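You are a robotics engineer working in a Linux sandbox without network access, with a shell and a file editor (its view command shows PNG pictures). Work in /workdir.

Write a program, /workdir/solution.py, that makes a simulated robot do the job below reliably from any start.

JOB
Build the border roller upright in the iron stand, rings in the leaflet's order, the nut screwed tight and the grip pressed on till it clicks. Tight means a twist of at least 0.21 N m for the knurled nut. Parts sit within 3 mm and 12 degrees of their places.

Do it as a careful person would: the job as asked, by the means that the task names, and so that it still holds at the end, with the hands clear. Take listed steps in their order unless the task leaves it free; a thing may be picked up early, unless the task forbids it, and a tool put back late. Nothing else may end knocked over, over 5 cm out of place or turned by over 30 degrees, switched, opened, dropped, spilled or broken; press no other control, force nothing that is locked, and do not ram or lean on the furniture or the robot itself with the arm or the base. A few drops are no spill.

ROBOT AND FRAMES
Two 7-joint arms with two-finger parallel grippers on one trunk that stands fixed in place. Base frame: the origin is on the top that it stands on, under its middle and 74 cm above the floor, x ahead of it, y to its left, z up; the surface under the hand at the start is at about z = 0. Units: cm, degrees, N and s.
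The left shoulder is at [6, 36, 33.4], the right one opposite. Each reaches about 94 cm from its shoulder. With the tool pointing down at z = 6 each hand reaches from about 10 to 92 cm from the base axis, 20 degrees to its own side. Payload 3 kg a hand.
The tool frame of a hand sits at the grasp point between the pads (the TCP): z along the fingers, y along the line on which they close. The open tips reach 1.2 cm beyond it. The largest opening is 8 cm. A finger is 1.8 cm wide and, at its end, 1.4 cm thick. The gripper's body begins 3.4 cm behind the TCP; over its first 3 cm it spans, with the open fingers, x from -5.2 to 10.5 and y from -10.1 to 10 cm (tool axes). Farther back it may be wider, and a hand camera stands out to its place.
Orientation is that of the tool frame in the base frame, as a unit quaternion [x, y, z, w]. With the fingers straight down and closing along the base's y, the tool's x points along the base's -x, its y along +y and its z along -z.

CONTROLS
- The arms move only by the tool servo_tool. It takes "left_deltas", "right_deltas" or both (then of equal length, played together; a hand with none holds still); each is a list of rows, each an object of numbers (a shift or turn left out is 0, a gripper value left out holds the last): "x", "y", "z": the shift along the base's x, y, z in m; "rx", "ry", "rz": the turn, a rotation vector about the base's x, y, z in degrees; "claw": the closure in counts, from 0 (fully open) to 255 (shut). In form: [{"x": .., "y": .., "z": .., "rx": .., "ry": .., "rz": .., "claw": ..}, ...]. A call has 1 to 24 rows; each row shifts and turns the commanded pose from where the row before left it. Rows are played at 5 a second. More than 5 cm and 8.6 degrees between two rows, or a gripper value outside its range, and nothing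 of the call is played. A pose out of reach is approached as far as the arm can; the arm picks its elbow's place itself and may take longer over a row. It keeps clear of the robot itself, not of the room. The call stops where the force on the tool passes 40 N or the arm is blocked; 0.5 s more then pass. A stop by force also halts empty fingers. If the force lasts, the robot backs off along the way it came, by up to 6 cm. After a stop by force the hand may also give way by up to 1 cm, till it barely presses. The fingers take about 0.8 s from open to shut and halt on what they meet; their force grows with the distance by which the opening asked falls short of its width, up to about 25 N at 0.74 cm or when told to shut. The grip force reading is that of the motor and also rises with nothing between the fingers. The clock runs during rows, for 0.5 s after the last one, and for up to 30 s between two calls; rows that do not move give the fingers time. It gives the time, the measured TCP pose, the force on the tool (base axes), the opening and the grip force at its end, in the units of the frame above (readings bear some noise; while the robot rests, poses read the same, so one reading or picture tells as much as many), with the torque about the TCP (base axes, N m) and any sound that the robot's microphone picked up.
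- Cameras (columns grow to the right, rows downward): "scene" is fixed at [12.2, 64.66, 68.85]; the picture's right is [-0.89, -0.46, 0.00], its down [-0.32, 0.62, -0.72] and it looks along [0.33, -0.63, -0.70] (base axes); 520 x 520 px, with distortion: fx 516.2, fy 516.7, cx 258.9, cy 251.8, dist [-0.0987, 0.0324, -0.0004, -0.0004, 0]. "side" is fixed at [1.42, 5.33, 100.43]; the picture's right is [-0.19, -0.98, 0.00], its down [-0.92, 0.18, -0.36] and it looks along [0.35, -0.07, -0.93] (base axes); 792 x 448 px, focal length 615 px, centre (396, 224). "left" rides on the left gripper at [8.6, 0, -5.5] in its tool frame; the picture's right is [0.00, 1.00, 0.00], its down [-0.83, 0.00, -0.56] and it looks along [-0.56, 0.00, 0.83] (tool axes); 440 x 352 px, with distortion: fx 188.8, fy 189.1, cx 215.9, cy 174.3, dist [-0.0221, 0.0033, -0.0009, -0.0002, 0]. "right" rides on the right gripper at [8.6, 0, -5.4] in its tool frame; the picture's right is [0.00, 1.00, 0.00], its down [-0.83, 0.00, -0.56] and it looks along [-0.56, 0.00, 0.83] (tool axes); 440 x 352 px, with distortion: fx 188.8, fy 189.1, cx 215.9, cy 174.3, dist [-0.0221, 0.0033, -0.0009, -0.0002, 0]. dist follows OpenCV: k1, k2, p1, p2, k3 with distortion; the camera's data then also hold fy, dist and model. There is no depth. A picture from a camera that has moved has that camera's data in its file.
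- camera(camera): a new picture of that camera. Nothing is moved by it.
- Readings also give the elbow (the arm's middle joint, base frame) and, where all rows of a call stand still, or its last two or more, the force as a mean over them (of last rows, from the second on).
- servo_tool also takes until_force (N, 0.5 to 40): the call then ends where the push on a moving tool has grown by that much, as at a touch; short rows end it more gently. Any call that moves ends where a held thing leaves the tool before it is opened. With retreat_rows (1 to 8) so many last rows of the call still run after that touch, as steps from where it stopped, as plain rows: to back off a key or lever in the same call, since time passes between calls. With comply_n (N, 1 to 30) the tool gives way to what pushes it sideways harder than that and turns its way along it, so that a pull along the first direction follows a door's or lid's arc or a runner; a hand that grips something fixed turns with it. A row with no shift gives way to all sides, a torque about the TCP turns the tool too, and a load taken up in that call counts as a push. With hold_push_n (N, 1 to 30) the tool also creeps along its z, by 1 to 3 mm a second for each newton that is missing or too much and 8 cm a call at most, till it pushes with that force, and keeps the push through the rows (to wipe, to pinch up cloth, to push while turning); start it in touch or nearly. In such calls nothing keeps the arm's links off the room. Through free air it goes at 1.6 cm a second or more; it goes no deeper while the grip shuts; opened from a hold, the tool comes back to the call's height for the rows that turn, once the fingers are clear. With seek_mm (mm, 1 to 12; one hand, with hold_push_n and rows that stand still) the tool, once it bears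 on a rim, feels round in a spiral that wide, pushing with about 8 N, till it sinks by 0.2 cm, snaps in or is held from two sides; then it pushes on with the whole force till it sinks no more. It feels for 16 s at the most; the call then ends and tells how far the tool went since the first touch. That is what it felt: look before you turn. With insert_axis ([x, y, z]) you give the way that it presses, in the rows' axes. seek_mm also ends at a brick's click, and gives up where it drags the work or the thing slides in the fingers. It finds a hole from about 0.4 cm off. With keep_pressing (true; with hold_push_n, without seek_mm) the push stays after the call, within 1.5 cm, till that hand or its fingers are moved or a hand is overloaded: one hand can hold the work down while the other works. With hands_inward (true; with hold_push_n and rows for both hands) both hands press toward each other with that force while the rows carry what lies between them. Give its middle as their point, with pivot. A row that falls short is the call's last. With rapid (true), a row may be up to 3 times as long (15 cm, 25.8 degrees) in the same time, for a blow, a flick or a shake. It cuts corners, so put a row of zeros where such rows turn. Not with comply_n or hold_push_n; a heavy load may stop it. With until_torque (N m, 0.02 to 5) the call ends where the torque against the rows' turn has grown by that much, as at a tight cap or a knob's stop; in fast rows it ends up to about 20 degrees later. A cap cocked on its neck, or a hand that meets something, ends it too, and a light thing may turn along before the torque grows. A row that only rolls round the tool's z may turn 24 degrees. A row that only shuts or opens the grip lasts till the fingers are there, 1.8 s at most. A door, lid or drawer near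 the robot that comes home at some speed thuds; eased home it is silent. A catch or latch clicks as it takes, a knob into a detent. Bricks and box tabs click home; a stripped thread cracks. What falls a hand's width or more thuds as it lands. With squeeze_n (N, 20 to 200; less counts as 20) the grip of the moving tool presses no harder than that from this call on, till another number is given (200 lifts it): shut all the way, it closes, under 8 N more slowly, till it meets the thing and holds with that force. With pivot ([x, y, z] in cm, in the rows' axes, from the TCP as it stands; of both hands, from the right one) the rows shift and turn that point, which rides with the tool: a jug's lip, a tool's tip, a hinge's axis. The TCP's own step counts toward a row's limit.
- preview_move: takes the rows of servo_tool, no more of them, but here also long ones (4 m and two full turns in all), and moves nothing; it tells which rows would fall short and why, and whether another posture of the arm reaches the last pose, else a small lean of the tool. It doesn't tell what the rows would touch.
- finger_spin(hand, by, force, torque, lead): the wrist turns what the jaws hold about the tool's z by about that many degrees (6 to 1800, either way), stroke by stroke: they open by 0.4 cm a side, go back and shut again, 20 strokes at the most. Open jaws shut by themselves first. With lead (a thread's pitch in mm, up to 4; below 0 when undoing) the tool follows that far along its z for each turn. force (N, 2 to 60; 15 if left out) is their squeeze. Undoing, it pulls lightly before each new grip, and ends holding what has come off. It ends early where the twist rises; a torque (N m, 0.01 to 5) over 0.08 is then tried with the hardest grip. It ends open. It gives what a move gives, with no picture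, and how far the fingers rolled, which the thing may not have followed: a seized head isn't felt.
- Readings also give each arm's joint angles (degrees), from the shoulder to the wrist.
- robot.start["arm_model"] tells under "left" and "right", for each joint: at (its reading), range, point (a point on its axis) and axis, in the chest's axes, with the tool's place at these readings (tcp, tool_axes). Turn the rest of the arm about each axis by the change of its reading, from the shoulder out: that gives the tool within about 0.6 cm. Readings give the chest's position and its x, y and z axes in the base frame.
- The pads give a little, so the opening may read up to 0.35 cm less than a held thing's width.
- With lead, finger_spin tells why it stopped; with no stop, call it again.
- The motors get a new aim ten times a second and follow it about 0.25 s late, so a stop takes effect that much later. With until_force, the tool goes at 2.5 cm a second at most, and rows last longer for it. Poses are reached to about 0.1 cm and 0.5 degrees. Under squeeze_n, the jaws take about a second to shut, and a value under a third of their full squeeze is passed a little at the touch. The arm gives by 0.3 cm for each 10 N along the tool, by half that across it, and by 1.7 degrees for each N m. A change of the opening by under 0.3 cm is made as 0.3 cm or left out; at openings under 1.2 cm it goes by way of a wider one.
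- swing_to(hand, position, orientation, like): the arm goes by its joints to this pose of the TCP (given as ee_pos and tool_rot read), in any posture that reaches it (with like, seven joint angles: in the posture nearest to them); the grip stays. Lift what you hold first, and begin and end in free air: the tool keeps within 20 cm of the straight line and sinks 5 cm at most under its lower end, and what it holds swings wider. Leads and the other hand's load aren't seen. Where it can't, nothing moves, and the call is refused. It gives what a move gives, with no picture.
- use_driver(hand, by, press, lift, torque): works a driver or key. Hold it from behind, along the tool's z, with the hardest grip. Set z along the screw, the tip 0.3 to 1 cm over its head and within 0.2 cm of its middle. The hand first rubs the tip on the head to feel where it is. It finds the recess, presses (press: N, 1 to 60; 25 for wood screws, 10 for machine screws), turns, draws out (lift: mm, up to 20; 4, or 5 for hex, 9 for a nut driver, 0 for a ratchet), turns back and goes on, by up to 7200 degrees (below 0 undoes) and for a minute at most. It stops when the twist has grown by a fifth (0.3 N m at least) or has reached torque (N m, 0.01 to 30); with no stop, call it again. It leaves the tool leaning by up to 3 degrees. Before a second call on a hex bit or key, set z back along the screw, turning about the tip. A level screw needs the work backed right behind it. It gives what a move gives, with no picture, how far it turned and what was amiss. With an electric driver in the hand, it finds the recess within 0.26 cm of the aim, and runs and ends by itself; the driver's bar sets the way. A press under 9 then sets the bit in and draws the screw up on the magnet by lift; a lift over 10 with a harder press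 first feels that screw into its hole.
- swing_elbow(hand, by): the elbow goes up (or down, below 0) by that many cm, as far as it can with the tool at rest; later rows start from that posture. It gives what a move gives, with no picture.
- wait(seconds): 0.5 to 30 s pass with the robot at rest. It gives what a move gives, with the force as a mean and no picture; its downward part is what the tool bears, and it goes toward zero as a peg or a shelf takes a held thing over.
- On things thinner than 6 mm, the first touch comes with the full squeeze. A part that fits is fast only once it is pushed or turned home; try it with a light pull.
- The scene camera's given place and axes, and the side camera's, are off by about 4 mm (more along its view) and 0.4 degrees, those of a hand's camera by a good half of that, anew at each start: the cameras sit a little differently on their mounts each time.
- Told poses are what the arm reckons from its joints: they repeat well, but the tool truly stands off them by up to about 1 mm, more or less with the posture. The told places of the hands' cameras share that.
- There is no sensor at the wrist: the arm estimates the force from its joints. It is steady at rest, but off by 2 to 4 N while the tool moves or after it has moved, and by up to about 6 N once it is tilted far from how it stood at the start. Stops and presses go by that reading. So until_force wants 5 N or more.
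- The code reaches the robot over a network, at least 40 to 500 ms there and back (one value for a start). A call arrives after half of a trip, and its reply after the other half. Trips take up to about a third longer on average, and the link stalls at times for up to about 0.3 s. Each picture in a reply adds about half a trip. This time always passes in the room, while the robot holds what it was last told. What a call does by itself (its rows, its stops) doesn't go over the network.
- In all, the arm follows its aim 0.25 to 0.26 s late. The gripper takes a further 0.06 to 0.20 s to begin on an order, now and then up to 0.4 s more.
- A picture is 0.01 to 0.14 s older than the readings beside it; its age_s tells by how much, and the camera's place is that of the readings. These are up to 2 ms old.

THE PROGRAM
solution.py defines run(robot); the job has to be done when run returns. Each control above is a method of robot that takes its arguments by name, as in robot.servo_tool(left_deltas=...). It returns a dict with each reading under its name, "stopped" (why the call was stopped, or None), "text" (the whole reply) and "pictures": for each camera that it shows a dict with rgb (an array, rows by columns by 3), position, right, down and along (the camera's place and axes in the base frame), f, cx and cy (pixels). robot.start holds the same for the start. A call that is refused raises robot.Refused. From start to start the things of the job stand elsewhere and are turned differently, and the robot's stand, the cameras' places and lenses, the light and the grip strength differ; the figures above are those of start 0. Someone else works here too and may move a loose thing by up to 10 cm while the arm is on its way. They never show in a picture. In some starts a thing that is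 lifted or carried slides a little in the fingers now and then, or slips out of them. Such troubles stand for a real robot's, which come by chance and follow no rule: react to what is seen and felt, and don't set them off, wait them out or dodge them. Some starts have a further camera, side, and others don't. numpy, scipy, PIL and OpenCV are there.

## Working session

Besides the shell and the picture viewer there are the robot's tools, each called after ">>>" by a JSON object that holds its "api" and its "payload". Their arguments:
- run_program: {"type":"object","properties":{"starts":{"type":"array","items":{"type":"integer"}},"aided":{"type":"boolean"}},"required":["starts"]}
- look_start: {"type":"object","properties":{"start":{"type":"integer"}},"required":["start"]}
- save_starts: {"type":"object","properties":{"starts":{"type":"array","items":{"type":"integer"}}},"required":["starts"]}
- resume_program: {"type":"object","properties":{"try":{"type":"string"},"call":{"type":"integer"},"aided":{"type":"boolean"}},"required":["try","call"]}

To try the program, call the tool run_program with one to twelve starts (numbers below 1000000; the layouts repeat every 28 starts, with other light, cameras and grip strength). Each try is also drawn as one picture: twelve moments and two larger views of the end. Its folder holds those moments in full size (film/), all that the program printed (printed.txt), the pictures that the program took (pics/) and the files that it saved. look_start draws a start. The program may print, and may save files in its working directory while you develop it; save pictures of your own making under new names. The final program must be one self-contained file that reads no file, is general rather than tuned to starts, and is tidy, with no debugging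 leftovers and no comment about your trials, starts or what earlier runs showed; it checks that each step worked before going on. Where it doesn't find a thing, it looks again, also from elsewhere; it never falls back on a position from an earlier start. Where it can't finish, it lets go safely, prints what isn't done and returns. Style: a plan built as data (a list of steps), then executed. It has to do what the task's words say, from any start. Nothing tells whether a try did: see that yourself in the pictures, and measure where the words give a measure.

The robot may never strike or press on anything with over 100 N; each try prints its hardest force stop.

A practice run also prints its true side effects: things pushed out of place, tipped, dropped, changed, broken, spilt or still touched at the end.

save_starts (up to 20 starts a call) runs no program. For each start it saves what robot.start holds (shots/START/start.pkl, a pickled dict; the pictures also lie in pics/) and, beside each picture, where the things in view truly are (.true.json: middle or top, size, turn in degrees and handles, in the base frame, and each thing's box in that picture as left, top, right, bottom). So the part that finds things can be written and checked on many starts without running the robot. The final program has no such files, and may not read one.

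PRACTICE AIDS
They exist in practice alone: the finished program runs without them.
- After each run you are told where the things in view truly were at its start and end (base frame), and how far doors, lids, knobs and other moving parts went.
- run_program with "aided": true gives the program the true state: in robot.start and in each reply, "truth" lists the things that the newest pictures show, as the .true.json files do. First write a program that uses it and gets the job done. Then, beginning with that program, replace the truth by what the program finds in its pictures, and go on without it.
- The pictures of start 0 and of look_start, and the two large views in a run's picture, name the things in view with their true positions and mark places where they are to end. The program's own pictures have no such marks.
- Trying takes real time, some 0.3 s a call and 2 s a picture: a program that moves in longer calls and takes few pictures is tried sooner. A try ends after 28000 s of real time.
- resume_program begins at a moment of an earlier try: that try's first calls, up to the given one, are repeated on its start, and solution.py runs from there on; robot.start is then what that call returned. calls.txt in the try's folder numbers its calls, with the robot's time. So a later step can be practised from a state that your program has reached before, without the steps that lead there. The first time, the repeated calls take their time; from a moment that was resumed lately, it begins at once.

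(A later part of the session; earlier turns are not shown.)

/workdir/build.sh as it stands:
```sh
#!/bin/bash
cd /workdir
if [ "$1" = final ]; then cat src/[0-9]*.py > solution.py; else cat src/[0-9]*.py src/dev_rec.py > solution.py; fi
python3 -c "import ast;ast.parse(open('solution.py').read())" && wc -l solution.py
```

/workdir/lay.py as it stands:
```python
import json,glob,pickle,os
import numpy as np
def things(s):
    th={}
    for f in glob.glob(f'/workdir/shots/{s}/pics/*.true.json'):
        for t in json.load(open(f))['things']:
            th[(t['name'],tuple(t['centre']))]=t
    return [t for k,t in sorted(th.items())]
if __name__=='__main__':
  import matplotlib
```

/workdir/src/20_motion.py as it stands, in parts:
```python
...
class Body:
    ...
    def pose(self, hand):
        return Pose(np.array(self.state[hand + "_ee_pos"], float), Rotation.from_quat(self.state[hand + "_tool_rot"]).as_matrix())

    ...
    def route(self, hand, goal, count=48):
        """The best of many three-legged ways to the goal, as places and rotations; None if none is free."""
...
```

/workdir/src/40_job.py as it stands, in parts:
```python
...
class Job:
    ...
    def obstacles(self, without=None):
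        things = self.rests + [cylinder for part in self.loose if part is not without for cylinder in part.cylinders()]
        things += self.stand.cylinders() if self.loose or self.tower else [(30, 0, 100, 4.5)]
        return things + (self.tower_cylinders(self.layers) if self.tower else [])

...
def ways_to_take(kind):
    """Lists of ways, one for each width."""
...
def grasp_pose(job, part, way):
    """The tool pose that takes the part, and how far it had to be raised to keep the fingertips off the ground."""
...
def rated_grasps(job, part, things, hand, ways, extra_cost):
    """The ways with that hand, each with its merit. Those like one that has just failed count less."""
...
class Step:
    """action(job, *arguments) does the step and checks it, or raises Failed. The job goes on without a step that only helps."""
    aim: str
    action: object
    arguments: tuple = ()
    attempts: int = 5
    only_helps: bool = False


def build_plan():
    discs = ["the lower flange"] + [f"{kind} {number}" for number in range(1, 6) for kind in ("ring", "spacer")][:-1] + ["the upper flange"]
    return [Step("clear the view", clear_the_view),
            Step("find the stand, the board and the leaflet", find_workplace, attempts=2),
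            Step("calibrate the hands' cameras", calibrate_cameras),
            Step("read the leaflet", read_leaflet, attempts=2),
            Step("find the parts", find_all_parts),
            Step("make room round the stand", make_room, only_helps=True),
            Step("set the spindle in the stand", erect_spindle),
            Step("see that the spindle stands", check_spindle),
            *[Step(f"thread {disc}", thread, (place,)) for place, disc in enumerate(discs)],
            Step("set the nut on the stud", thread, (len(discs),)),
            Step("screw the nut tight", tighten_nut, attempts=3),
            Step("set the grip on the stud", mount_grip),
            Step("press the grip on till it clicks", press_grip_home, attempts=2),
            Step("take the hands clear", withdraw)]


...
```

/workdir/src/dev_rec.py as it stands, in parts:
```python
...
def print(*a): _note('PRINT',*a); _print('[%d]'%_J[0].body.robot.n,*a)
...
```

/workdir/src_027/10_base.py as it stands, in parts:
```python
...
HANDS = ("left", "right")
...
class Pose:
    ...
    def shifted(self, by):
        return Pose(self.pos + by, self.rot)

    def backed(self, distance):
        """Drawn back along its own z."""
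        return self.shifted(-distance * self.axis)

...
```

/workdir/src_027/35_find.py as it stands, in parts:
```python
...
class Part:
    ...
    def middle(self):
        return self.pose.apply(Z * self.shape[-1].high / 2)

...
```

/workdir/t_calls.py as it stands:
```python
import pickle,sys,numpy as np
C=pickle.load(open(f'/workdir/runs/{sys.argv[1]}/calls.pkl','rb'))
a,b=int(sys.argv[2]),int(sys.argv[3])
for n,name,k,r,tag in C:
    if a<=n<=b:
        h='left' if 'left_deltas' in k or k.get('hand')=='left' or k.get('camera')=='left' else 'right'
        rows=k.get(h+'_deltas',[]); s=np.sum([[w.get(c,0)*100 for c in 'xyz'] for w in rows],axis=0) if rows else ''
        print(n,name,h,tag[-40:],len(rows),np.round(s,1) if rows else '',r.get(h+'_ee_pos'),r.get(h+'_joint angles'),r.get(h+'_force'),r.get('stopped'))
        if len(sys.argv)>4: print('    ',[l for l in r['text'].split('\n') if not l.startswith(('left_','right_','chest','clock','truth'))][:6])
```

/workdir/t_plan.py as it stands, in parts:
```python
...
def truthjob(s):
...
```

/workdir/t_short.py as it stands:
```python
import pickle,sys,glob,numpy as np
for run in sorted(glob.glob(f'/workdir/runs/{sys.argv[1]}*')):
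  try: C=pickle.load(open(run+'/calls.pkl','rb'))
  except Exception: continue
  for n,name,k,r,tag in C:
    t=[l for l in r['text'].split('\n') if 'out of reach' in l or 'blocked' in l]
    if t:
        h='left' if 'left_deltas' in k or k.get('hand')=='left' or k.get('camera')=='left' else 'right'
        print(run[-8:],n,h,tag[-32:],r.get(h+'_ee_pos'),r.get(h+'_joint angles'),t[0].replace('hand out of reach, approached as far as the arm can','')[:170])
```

>>> {"api": "run_program", "payload": {"starts": [114,139,124,118,136,137], "aided": true}}

```text
start 114: the program ran to its end; ended at 283 s after 118 calls; force stops 0; side effects: none; picture: runs/028_start114/film.png
truly, at the start (base frame, cm): iron stand middle [31.6, -10.0, 2.5], turned -115.0 degrees; roller spindle middle [42.5, 18.0, 2.2], turned -100.0 degrees; metal flange middle [36.6, 13.3, 1.0], turned -172.0 degrees; bar ring middle [39.9, -28.4, 1.2], turned -60.0 degrees; wooden spacer middle [8.1, 24.2, 0.4], turned -117.0 degrees; dot ring middle [30.9, 26.1, 1.2], turned -122.0 degrees; wooden spacer middle [43.2, -1.4, 1.0], turned -73.0 degrees; leaf ring middle [12.7, -7.6, 0.6], turned 167.0 degrees; wooden spacer middle [17.2, -28.9, 1.0], turned 104.0 degrees; diamond ring middle [9.7, 10.9, 0.6], turned -32.0 degrees; wooden spacer middle [36.8, -21.3, 1.0], turned 21.0 degrees; cross ring middle [20.1, -44.4, 1.2], turned -19.0 degrees; metal flange middle [31.8, -46.3, 1.0], turned 44.0 degrees; knurled nut middle [44.6, -8.2, 1.1], turned 78.0 degrees; wooden grip middle [38.0, -43.2, 1.9], turned -155.0 degrees; border roller leaflet middle [59.2, -7.0, 13.3], turned -90.0 degrees
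truly, at the end (base frame, cm): iron stand middle [31.6, -10.0, 2.5], turned -115.0 degrees; roller spindle middle [42.5, 18.0, 2.2], turned -100.0 degrees; metal flange middle [36.6, 13.3, 1.0], turned -172.0 degrees; bar ring middle [39.9, -28.4, 1.2], turned -60.0 degrees; wooden spacer middle [9.6, 21.7, 0.4], turned -117.0 degrees; dot ring middle [30.9, 26.1, 1.2], turned -122.0 degrees; wooden spacer middle [43.2, -1.4, 1.0], turned -73.0 degrees; leaf ring middle [12.7, -7.6, 0.6], turned 167.0 degrees; wooden spacer middle [28.7, -35.0, 1.0], turned 104.0 degrees; diamond ring middle [9.7, 10.9, 0.6], turned -32.0 degrees; wooden spacer middle [36.8, -21.3, 1.0], turned 21.0 degrees; cross ring middle [28.6, -26.9, 1.2], turned -20.0 degrees; metal flange middle [31.8, -46.3, 1.0], turned 44.0 degrees; knurled nut middle [44.6, -8.2, 1.1], turned 78.0 degrees; wooden grip middle [38.0, -43.2, 1.9], turned -155.0 degrees; address label middle [23.5, -66.5, 7.5], turned -90.0 degrees
[41] The leaflet's order of rings: blue, red, green, yellow, purple
[53] Trying to hard: no free way for the right hand.
[84] picked spacer True 3.5
[98] picked purple False 4.52
[112] picked purple True 4.52
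[118] The border roller is built.
calls 118 pictures 29 clock 283 cpu 56 real 344

start 139: the program ran to its end; ended at 156 s after 70 calls; force stops 0; side effects: none; picture: runs/028_start139/film.png
truly, at the start (base frame, cm): iron stand middle [45.3, 4.4, 2.5], turned 76.0 degrees; roller spindle middle [47.5, 28.0, 2.2], turned -133.0 degrees; metal flange middle [37.5, 25.5, 1.0], turned -90.0 degrees; bar ring middle [38.0, -18.5, 1.2], turned -82.0 degrees; wooden spacer middle [12.3, 26.0, 0.4], turned -100.0 degrees; dot ring middle [33.1, 35.2, 1.2], turned -5.0 degrees; wooden spacer middle [42.9, 21.8, 1.0], turned 86.0 degrees; leaf ring middle [23.7, -6.1, 1.2], turned -108.0 degrees; wooden spacer middle [39.9, -28.3, 1.0], turned 164.0 degrees; diamond ring middle [22.4, 17.3, 1.2], turned -60.0 degrees; wooden spacer middle [39.5, -11.2, 1.0], turned -39.0 degrees; cross ring middle [47.2, -29.8, 1.2], turned -97.0 degrees; metal flange middle [30.4, -32.9, 1.0], turned -115.0 degrees; knurled nut middle [45.6, -9.4, 1.1], turned 75.0 degrees; wooden grip middle [55.2, -21.0, 1.3], turned 17.0 degrees; border roller leaflet middle [64.2, 3.0, 13.3], turned -90.0 degrees
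truly, at the end (base frame, cm): iron stand middle [45.3, 4.4, 2.5], turned 76.0 degrees; roller spindle middle [47.5, 28.0, 2.2], turned -133.0 degrees; metal flange middle [37.5, 25.5, 1.0], turned -90.0 degrees; bar ring middle [38.0, -18.5, 1.2], turned -82.0 degrees; wooden spacer middle [32.0, 17.4, 1.0], turned -100.0 degrees; dot ring middle [33.1, 35.2, 1.2], turned -5.0 degrees; wooden spacer middle [42.9, 21.8, 1.0], turned 86.0 degrees; leaf ring middle [23.7, -6.1, 1.2], turned -108.0 degrees; wooden spacer middle [39.9, -28.3, 1.0], turned 164.0 degrees; diamond ring middle [22.4, 17.3, 1.2], turned -60.0 degrees; wooden spacer middle [39.5, -11.2, 1.0], turned -39.0 degrees; cross ring middle [47.2, -29.8, 1.2], turned -97.0 degrees; metal flange middle [30.4, -32.9, 1.0], turned -115.0 degrees; knurled nut middle [45.6, -9.4, 1.1], turned 75.0 degrees; wooden grip middle [55.2, -21.0, 1.3], turned 17.0 degrees; address label middle [28.5, -56.5, 7.5], turned -90.0 degrees
[42] The leaflet's order of rings: blue, red, green, yellow, purple
[63] picked spacer True 3.44
[70] The border roller is built.
calls 70 pictures 20 clock 156 cpu 32 real 197

start 124: the program ran to its end; ended at 160 s after 71 calls; force stops 0; side effects: none; picture: runs/028_start124/film.png
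truly, at the start (base frame, cm): iron stand middle [37.0, 3.0, 2.5], turned -90.0 degrees; roller spindle middle [47.5, 28.0, 2.2], turned -95.0 degrees; metal flange middle [38.2, 22.0, 1.0], turned -115.0 degrees; bar ring middle [49.4, 7.5, 1.2], turned -92.0 degrees; wooden spacer middle [13.6, 25.6, 0.4], turned -71.0 degrees; dot ring middle [25.2, 40.6, 1.2], turned 164.0 degrees; wooden spacer middle [44.8, 14.0, 1.0], turned 100.0 degrees; leaf ring middle [18.6, -4.7, 0.6], turned -146.0 degrees; wooden spacer middle [39.8, -23.0, 1.0], turned 100.0 degrees; diamond ring middle [26.7, 18.6, 1.2], turned 126.0 degrees; wooden spacer middle [46.9, -2.3, 1.0], turned -74.0 degrees; cross ring middle [29.6, -36.9, 1.2], turned 40.0 degrees; metal flange middle [38.0, -33.6, 1.0], turned -143.0 degrees; knurled nut middle [38.3, -13.5, 1.1], turned 36.0 degrees; wooden grip middle [29.2, -11.7, 1.9], turned -60.0 degrees; border roller leaflet middle [64.0, -2.7, 13.3], turned -89.0 degrees
truly, at the end (base frame, cm): iron stand middle [37.0, 3.0, 2.5], turned -90.0 degrees; roller spindle middle [47.5, 28.0, 2.2], turned -95.0 degrees; metal flange middle [38.2, 22.0, 1.0], turned -115.0 degrees; bar ring middle [49.4, 7.5, 1.2], turned -92.0 degrees; wooden spacer middle [30.2, 29.0, 1.0], turned 19.0 degrees; dot ring middle [25.2, 40.6, 1.2], turned 164.0 degrees; wooden spacer middle [44.8, 14.0, 1.0], turned 100.0 degrees; leaf ring middle [18.6, -4.7, 0.6], turned -146.0 degrees; wooden spacer middle [39.8, -23.0, 1.0], turned 100.0 degrees; diamond ring middle [26.7, 18.6, 1.2], turned 126.0 degrees; wooden spacer middle [46.9, -2.3, 1.0], turned -74.0 degrees; cross ring middle [29.6, -36.9, 1.2], turned 40.0 degrees; metal flange middle [38.0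, -33.6, 1.0], turned -143.0 degrees; knurled nut middle [38.3, -13.5, 1.1], turned 36.0 degrees; wooden grip middle [29.2, -11.7, 1.9], turned -60.0 degrees; address label middle [28.5, -56.5, 7.5], turned -90.0 degrees
[44] The leaflet's order of rings: blue, red, green, yellow, purple
[64] picked spacer True 3.46
[71] The border roller is built.
calls 71 pictures 21 clock 160 cpu 34 real 208

start 118: the program ran to its end; ended at 168 s after 69 calls; force stops 0; side effects: none; picture: runs/028_start118/film.png
truly, at the start (base frame, cm): iron stand middle [37.0, -2.0, 2.5], turned -90.0 degrees; roller spindle middle [47.5, 23.0, 2.2], turned -99.0 degrees; metal flange middle [48.1, 2.9, 1.0], turned -24.0 degrees; bar ring middle [39.1, -15.5, 1.2], turned 154.0 degrees; wooden spacer middle [20.6, 30.2, 0.7], turned -29.0 degrees; dot ring middle [32.1, 23.9, 1.2], turned 111.0 degrees; wooden spacer middle [40.7, 7.9, 1.0], turned -155.0 degrees; leaf ring middle [19.9, 8.4, 0.9], turned 144.0 degrees; wooden spacer middle [36.9, -34.4, 1.0], turned 114.0 degrees; diamond ring middle [29.0, 10.0, 1.2], turned -55.0 degrees; wooden spacer middle [46.8, -20.7, 1.0], turned -6.0 degrees; cross ring middle [26.2, -40.8, 1.2], turned 113.0 degrees; metal flange middle [43.8, -36.3, 1.0], turned -23.0 degrees; knurled nut middle [45.9, -10.4, 1.1], turned -113.0 degrees; wooden grip middle [38.4, -28.9, 1.9], turned -1.0 degrees; border roller leaflet middle [64.4, -8.6, 13.3], turned -90.0 degrees
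truly, at the end (base frame, cm): iron stand middle [37.0, -2.0, 2.5], turned -90.0 degrees; roller spindle middle [47.5, 23.0, 2.2], turned -99.0 degrees; metal flange middle [48.1, 2.9, 1.0], turned -24.0 degrees; bar ring middle [39.1, -15.5, 1.2], turned 154.0 degrees; wooden spacer middle [34.1, 36.1, 1.0], turned -30.0 degrees; dot ring middle [32.1, 23.9, 1.2], turned 111.0 degrees; wooden spacer middle [40.7, 7.9, 1.0], turned -155.0 degrees; leaf ring middle [19.9, 8.4, 0.9], turned 144.0 degrees; wooden spacer middle [36.9, -34.4, 1.0], turned 114.0 degrees; diamond ring middle [29.0, 10.0, 1.2], turned -55.0 degrees; wooden spacer middle [46.8, -20.7, 1.0], turned -6.0 degrees; cross ring middle [26.2, -40.8, 1.2], turned 113.0 degrees; metal flange middle [43.8, -36.3, 1.0], turned -23.0 degrees; knurled nut middle [45.9, -10.4, 1.1], turned -113.0 degrees; wooden grip middle [38.4, -28.9, 1.9], turned -1.0 degrees; address label middle [28.5, -61.5, 7.5], turned -90.0 degrees
[43] The leaflet's order of rings: blue, red, green, yellow, purple
[51] picked spacer False 3.48
[63] picked spacer True 3.48
[69] The border roller is built.
calls 69 pictures 21 clock 168 cpu 33 real 214

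start 136: the program ran to its end; ended at 324 s after 124 calls; force stops 0; side effects: none; picture: runs/028_start136/film.png
truly, at the start (base frame, cm): iron stand middle [39.0, -6.2, 2.5], turned -165.0 degrees; roller spindle middle [42.5, 18.0, 2.2], turned -129.0 degrees; metal flange middle [32.5, 15.5, 1.0], turned -90.0 degrees; bar ring middle [33.0, -28.5, 1.2], turned -82.0 degrees; wooden spacer middle [16.9, 25.7, 1.0], turned -1.0 degrees; dot ring middle [8.9, 6.0, 0.6], turned 180.0 degrees; wooden spacer middle [34.3, 6.6, 1.0], turned -90.0 degrees; leaf ring middle [18.6, -15.7, 1.2], turned 162.0 degrees; wooden spacer middle [21.9, -24.5, 1.0], turned -64.0 degrees; diamond ring middle [25.4, 8.6, 1.2], turned -149.0 degrees; wooden spacer middle [34.5, -21.8, 1.0], turned 80.0 degrees; cross ring middle [20.6, -44.9, 1.2], turned -25.0 degrees; metal flange middle [22.4, -35.5, 1.0], turned 156.0 degrees; knurled nut middle [44.6, -18.5, 1.1], turned 16.0 degrees; wooden grip middle [31.3, -36.3, 1.9], turned 153.0 degrees; border roller leaflet middle [59.2, -5.5, 13.3], turned -90.0 degrees
truly, at the end (base frame, cm): iron stand middle [39.0, -6.2, 2.5], turned -165.0 degrees; roller spindle middle [42.5, 18.0, 2.2], turned -129.0 degrees; metal flange middle [32.5, 15.5, 1.0], turned -90.0 degrees; bar ring middle [33.0, -28.5, 1.2], turned -82.0 degrees; wooden spacer middle [29.2, 31.0, 1.0], turned 0.0 degrees; dot ring middle [23.2, 18.8, 1.2], turned 180.0 degrees; wooden spacer middle [34.3, 6.6, 1.0], turned -90.0 degrees; leaf ring middle [18.6, -15.7, 1.2], turned 162.0 degrees; wooden spacer middle [21.9, -24.5, 1.0], turned -64.0 degrees; diamond ring middle [25.4, 8.6, 1.2], turned -149.0 degrees; wooden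 spacer middle [34.5, -21.8, 1.0], turned 80.0 degrees; cross ring middle [39.3, -45.2, 1.2], turned -115.0 degrees; metal flange middle [22.4, -35.5, 1.0], turned 156.0 degrees; knurled nut middle [44.6, -18.5, 1.1], turned 16.0 degrees; wooden grip middle [31.3, -36.3, 1.9], turned 153.0 degrees; address label middle [23.5, -66.5, 7.5], turned -90.0 degrees
[41] The leaflet's order of rings: blue, red, green, yellow, purple
[51] picked purple False 4.5
[63] picked purple True 4.5
[76] picked red False 4.5
[88] picked red True 4.5
[104] picked spacer False 3.44
[118] picked spacer True 3.47
[124] The border roller is built.
calls 124 pictures 28 clock 324 cpu 43 real 363

start 137: the program ran to its end; ended at 150 s after 73 calls; force stops 0; side effects: none; picture: runs/028_start137/film.png
truly, at the start (base frame, cm): iron stand middle [37.0, -12.0, 2.5], turned -90.0 degrees; roller spindle middle [47.5, 13.0, 2.2], turned -100.0 degrees; metal flange middle [38.5, 7.9, 1.0], turned -5.0 degrees; bar ring middle [43.4, -34.4, 1.2], turned -41.0 degrees; wooden spacer middle [25.4, 9.2, 1.0], turned 67.0 degrees; dot ring middle [30.5, 20.7, 1.2], turned -42.0 degrees; wooden spacer middle [38.1, -1.1, 1.0], turned -127.0 degrees; leaf ring middle [15.1, -13.6, 0.6], turned -22.0 degrees; wooden spacer middle [20.7, -32.5, 0.7], turned 61.0 degrees; diamond ring middle [31.0, 0.8, 1.2], turned 116.0 degrees; wooden spacer middle [50.7, -5.0, 1.0], turned -18.0 degrees; cross ring middle [22.9, -44.7, 1.2], turned 54.0 degrees; metal flange middle [52.1, -42.6, 1.0], turned -155.0 degrees; knurled nut middle [50.9, -19.4, 1.1], turned -173.0 degrees; wooden grip middle [35.2, -49.5, 1.9], turned -33.0 degrees; border roller leaflet middle [64.5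, -11.1, 13.3], turned -90.0 degrees
truly, at the end (base frame, cm): iron stand middle [37.0, -12.0, 2.5], turned -90.0 degrees; roller spindle middle [47.5, 13.0, 2.2], turned -100.0 degrees; metal flange middle [38.5, 7.9, 1.0], turned -5.0 degrees; bar ring middle [43.4, -34.4, 1.2], turned -41.0 degrees; wooden spacer middle [25.4, 9.2, 1.0], turned 67.0 degrees; dot ring middle [30.5, 20.7, 1.2], turned -42.0 degrees; wooden spacer middle [38.1, -1.1, 1.0], turned -127.0 degrees; leaf ring middle [15.1, -13.6, 0.6], turned -22.0 degrees; wooden spacer middle [28.2, -32.0, 1.0], turned 60.0 degrees; diamond ring middle [31.0, 0.8, 1.2], turned 116.0 degrees; wooden spacer middle [50.7, -5.0, 1.0], turned -18.0 degrees; cross ring middle [22.9, -44.7, 1.2], turned 54.0 degrees; metal flange middle [52.1, -42.6, 1.0], turned -155.0 degrees; knurled nut middle [50.9, -19.4, 1.1], turned -173.0 degrees; wooden grip middle [35.2, -49.5, 1.9], turned -33.0 degrees; yellow t-shirt middle [25.3, 48.9, 3.2], its own corners (two of the hem, then the upper outer ends) [[17.4, 48.5, 0.1], [24.6, 49.4, 0.1], [30.2, 39.1, 0.1], [19.8, 56.6, 0.1]], the middle of its top edge [33.6, 46.7, 0.5], 20% lying open
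[43] The leaflet's order of rings: blue, red, green, yellow, purple
[55] picked spacer False 3.49
[68] picked spacer True 3.46
[73] The border roller is built.
calls 73 pictures 21 clock 150 cpu 33 real 207
```

```bash
cd /workdir && for s in 114 139 124; do echo "== $s"; awk '/STEP hard/{f=1} f' runs/028_start$s/notes.txt | grep -v "judge\|grasp.*[^T] *$" | cut -c1-200 | head -24; done; python t_calls.py 028_start114 42 54 | cut -c1-220; python t_short.py 028
```

```text
== 114
STEP hard call 41 clock 76 cpu 24 real 117
  grasp spacer [ 8.32 24.28  0.41] merit -2.3 room 1.4 left (-60, 55, 0.6, 0.0) MAKESHIFT
  grasp spacer [ 16.93 -28.76   1.01] merit -1.4 room 1.1 right (30, 48, 0.4, 3.5) MAKESHIFT
  grasp purple [ 19.63 -44.38   1.2 ] merit -1.0 room 1.5 right (30, 48, 0.4, 4.55) MAKESHIFT
  grasp spacer [ 8.32 24.28  0.41] merit -2.3 room 1.4 left (-60, 55, 0.6, 0.0) MAKESHIFT
  loose spacer [ 8.2  24.25  0.4 ] tilt 0 err [0.1  0.05 0.  ] yaw -117.0 tilt 0
  loose spacer [ 8.21 24.21  0.41] tilt 0 err [0.11 0.01 0.01] yaw -117.0 tilt 0
  dragged [ 9.72 21.61  0.41] err [ 0.12 -0.09  0.01] yaw -117.0 tilt 0
PRINT Trying to hard: no free way for the right hand.
  stand True [31.7  -9.96  0.6 ] 64.7 ['0.68', '0.83', '0.75'] err [0.1  0.04 0.  ] yaw -115.0 tilt 0
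  parts 14 of 14 [('spacer', 0.85), ('flange', 0.83), ('yellow', 0.87), ('nut', 0.78), ('green', 0.85), ('purple', 0.84), ('spacer', 0.78), ('blue', 0.84), ('red', 0.83), ('spacer', 0.77), ('spacer', 
  grasp spacer [ 16.92 -28.89   1.  ] merit -1.4 room 2.0 right (30, 50, 0.6, 0.0) MAKESHIFT
  grasp purple [ 19.66 -44.49   1.2 ] merit -1.0 room 1.5 right (30, 48, 0.4, 4.55) MAKESHIFT
  grasp spacer [ 16.92 -28.89   1.  ] merit -1.4 room 2.0 right (30, 50, 0.6, 0.0) MAKESHIFT
  loose spacer [ 17.07 -28.87   1.  ] tilt 0 err [-0.13  0.03  0.  ] yaw 104.0 tilt 0
  loose spacer [ 17.07 -28.91   1.  ] tilt 0 err [-0.13 -0.01 -0.  ] yaw 104.0 tilt 0
  dragged [ 19.68 -27.41   1.  ] err [ 0.38  0.19 -0.  ] yaw 104.0 tilt 0
  loose spacer [ 19.39 -27.62   1.  ] tilt 0 err [ 0.09 -0.02  0.  ] yaw 104.0 tilt 0
  loose spacer [ 19.4  -27.62   1.  ] tilt 0 err [ 0.1  -0.02 -0.  ] yaw 104.0 tilt 0
PRINT picked spacer True 3.5
  grasp purple [ 19.66 -44.49   1.2 ] merit -1.0 room 1.5 right (30, 48, 0.4, 4.55) MAKESHIFT
  loose purple [ 19.94 -44.37   1.2 ] tilt 0 err [-0.16  0.03  0.  ] yaw -19.0 tilt 0
  loose purple [ 19.96 -44.37   1.21] tilt 0 err [-0.14  0.03  0.01] yaw -19.0 tilt 0
PRINT picked purple False 4.52
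== 139
STEP hard call 42 clock 72 cpu 21 real 102
  grasp spacer [12.28 25.98  0.4 ] merit -2.8 room 1.0 left (-75, 55, 0.6, 0.0) MAKESHIFT
  grasp spacer [12.28 25.98  0.4 ] merit -2.8 room 1.0 left (-75, 55, 0.6, 0.0) MAKESHIFT
  loose spacer [12.29 25.87  0.4 ] tilt 0 err [-0.01 -0.13  0.  ] yaw -100.0 tilt 0
  loose spacer [12.29 25.84  0.41] tilt 0 err [-0.01 -0.16  0.01] yaw -100.0 tilt 0
  dragged [13.08 22.95  0.41] err [-0.02 -0.15  0.01] yaw -100.0 tilt 0
  loose spacer [13.13 23.06  0.4 ] tilt 0 err [ 0.03 -0.04  0.  ] yaw -100.0 tilt 0
  loose spacer [13.14 23.06  0.39] tilt 0 err [ 0.04 -0.04 -0.01] yaw -100.0 tilt 0
PRINT picked spacer True 3.44
   [65] lay_down/feel/play []   [] stopped in row 19 (right hand): touch's li [-1.5, -0.7, 1.7]
STEP take the hands clear call 67 clock 146 cpu 32 real 190
PRINT The border roller is built.
== 124
STEP hard call 44 clock 73 cpu 22 real 113
  grasp spacer [13.77 25.55  0.42] merit -1.5 room 2.0 left (-60, 50, 0.6, 0.0) MAKESHIFT
  grasp spacer [13.77 25.55  0.42] merit -1.5 room 2.0 left (-60, 50, 0.6, 0.0) MAKESHIFT
  loose spacer [13.61 25.49  0.4 ] tilt 0 err [ 0.01 -0.11  0.  ] yaw -71.0 tilt 0
  loose spacer [13.61 25.47  0.4 ] tilt 0 err [ 0.01 -0.13  0.  ] yaw -71.0 tilt 0
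  dragged [15.11 22.88  0.4 ] err [-0.09 -0.12  0.  ] yaw -71.0 tilt 0
  loose spacer [15.19 23.02  0.4 ] tilt 0 err [-0.01  0.02  0.  ] yaw -71.0 tilt 0
  loose spacer [15.19 23.02  0.4 ] tilt 0 err [-0.01  0.02  0.  ] yaw -71.0 tilt 0
PRINT picked spacer True 3.46
   [66] lay_down/feel/play []   [] stopped in row 19 (right hand): touch's li [0.8, 0.8, 2.6]
STEP take the hands clear call 68 clock 149 cpu 34 real 199
PRINT The border roller is built.
42 servo_tool left pick_up/reach_part/set_opening 2 [0. 0. 0.] [50.99, 0.1, 35.41] [27.0, -4.5, 14.3, 126.4, -23.3, 41.0, 56.7] [-0.3, 0.3, -0.7] None
43 servo_tool left pick_up/reach_part/travel/line/play 18 [-38.7  17.3 -27.9] [12.3, 17.4, 7.57] [45.6, 13.8, 19.5, 154.7, 0.9, 67.3, 5.9] [-2.1, 0.9, -2.6] None
44 camera left pick_up/reach_part 0  None None None None
45 servo_tool left pick_up/reach_part/line/play 4 [-2.2  3.5 -2.9] [10.11, 20.93, 4.67] [45.9, 17.1, 19.2, 160.4, 0.1, 58.4, 6.9] [-0.3, -0.2, -1.4] None
46 camera left pick_up/reach_part 0  None None None None
47 servo_tool left pick_up/reach_part/feel/play 11 [-1.6  2.8 -2.3] [8.52, 23.69, 2.39] [48.0, 20.5, 16.9, 164.5, -0.1, 50.1, 7.4] [-1.7, 0.1, -1.1] None
48 servo_tool left pick_up/drag_back/press_down 5 [0. 0. 0.] [8.54, 23.66, 2.21] [48.1, 21.3, 16.7, 164.0, -0.4, 50.2, 7.5] [-1.2, 1.2, 8.1] None
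49 servo_tool left pick_up/drag_back/play 12 [ 1.5 -2.6  0. ] [10.02, 21.19, 2.2] [48.1, 22.5, 16.2, 159.3, -1.1, 53.8, 7.6] [-3.2, 4.0, 7.4] None
50 servo_tool left pick_up/drag_back/ease_off/play 5 [0. 0. 3.] [10.02, 21.05, 4.96] [47.2, 15.8, 18.2, 161.1, 1.3, 58.5, 6.2] [-0.4, 0.3, -2.1] None
51 servo_tool right pick_up/reach_part/set_opening 2 [0. 0. 0.] [39.97, -45.97, 35.97] [-18.8, -36.2, 2.2, 148.8, 1.4, 67.5, -17.4] [-0.2, 2.4, 2.5] None
52 servo_tool left /reach_part/travel/park/travel/line/play 22 [30. 25. 31.] [40.09, 46.0, 36.0] [7.8, -38.7, -21.2, 148.2, -13.7, 69.1, -3.9] [0.5, -0.5, -0.7] None
53 swing_to left pick_up/reach_part/travel/park 0  [40.01, 46.01, 35.98] [-16.2, -36.2, -0.1, 148.8, -0.2, 67.3, -16.0] [0.0, 0.8, 1.0] None
54 servo_tool right find_parts/look_over/set_opening 2 [0. 0. 0.] [39.97, -45.97, 35.96] [-18.8, -36.2, 2.1, 148.8, 1.4, 67.5, -17.4] [0.0, 2.0, 2.8] None
```

```bash
cd /workdir && grep -n "grasp" runs/028_start114/notes.txt | sed -n 14,20p | cut -c1-150; cat > t_route.py <<'E'
from t_plan import *
j=truthjob(2); b=j.body
p=min(j.loose,key=lambda p:np.linalg.norm(p.middle[:2]-[8,24])); p.pose=p.pose.shifted(np.array([1.6,-2.6,0]))
for h in HANDS:
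    opts=sorted([g for ways in ways_to_take(p.kind) for g in rated_grasps(j,p,j.obstacles(p),h,ways,0)],key=lambda g:-g.merit)[:6]
    for g in opts:
        goal=grasp_pose(j,p,g.way)[0].backed(9); t=time.time()
        print(h,'%.1f %.1f'%(g.merit,g.room),g.way,[b.route(h,goal,n) is not None for n in (48,48,240,240)],'%.1f'%(time.time()-t))
E
python t_route.py
```

```text
29:  grasp spacer [ 9.72 21.61  0.41] merit 0.0 room 1.6 right (90, -18, 0, 3.5) 
33:  grasp spacer [ 16.92 -28.89   1.  ] merit -1.4 room 2.0 right (30, 50, 0.6, 0.0) MAKESHIFT
34:  grasp flange [36.79 13.29  1.  ] merit 1.6 room 2.3 left (-15, 0, 0, 4.3) 
35:  grasp yellow [ 9.86 10.95  0.61] merit 1.0 room 3.0 left (0, 35, 0, 4.55) 
36:  grasp nut [44.7  -8.42  1.1 ] merit 1.7 room 2.5 right (15, 0, 0, 2.9) 
37:  grasp green [12.74 -7.59  0.62] merit 1.1 room 2.2 right (15, 18, 0, 4.55) 
38:  grasp purple [ 19.66 -44.49   1.2 ] merit -1.0 room 1.5 right (30, 48, 0.4, 4.55) MAKESHIFT
left -1.0 1.5 Way(yaw=-30, pitch=48, cost=2.0, width=3.5, along=0.5, short=0.4) [True, True, True, True] 2.0
left -1.0 1.5 Way(yaw=-45, pitch=48, cost=2.0, width=3.5, along=0.5, short=0.4) [True, True, True, True] 2.0
left -1.1 1.5 Way(yaw=-60, pitch=48, cost=2.0, width=3.5, along=0.5, short=0.4) [True, True, True, True] 2.4
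left -1.6 1.1 Way(yaw=-30, pitch=51, cost=2.2, width=3.5, along=0.5, short=0.4) [True, True, True, True] 2.2
left -1.6 1.0 Way(yaw=-15, pitch=48, cost=2.0, width=3.5, along=0.5, short=0.4) [True, True, True, True] 2.1
left -1.6 1.1 Way(yaw=-45, pitch=51, cost=2.2, width=3.5, along=0.5, short=0.4) [True, True, True, True] 2.3
right -0.0 1.6 Way(yaw=90, pitch=-18, cost=0.6, width=3.5, along=0.5, short=0) [False, False, False, True] 1.5
right -0.2 1.6 Way(yaw=135, pitch=-18, cost=0.6, width=3.5, along=0.5, short=0) [True, True, True, True] 1.9
right -1.6 1.5 Way(yaw=-30, pitch=48, cost=2.0, width=3.5, along=0.5, short=0.4) [True, True, True, True] 2.1
right -1.6 1.5 Way(yaw=-45, pitch=48, cost=2.0, width=3.5, along=0.5, short=0.4) [True, True, True, True] 2.4
right -1.7 1.5 Way(yaw=-60, pitch=48, cost=2.0, width=3.5, along=0.5, short=0.4) [True, True, True, True] 2.9
right -2.1 1.0 Way(yaw=-15, pitch=48, cost=2.0, width=3.5, along=0.5, short=0.4) [True, True, True, True] 2.4
```

```bash
cd /workdir && sed -i 's/    attempts: int = 5/    attempts: int = 7/' src/40_job.py && sed -i 's/Step("make room round the stand", make_room, only_helps=True)/Step("make room round the stand", make_room, attempts=4, only_helps=True)/' src/40_job.py && ./build.sh
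```

```text
1926 solution.py
```

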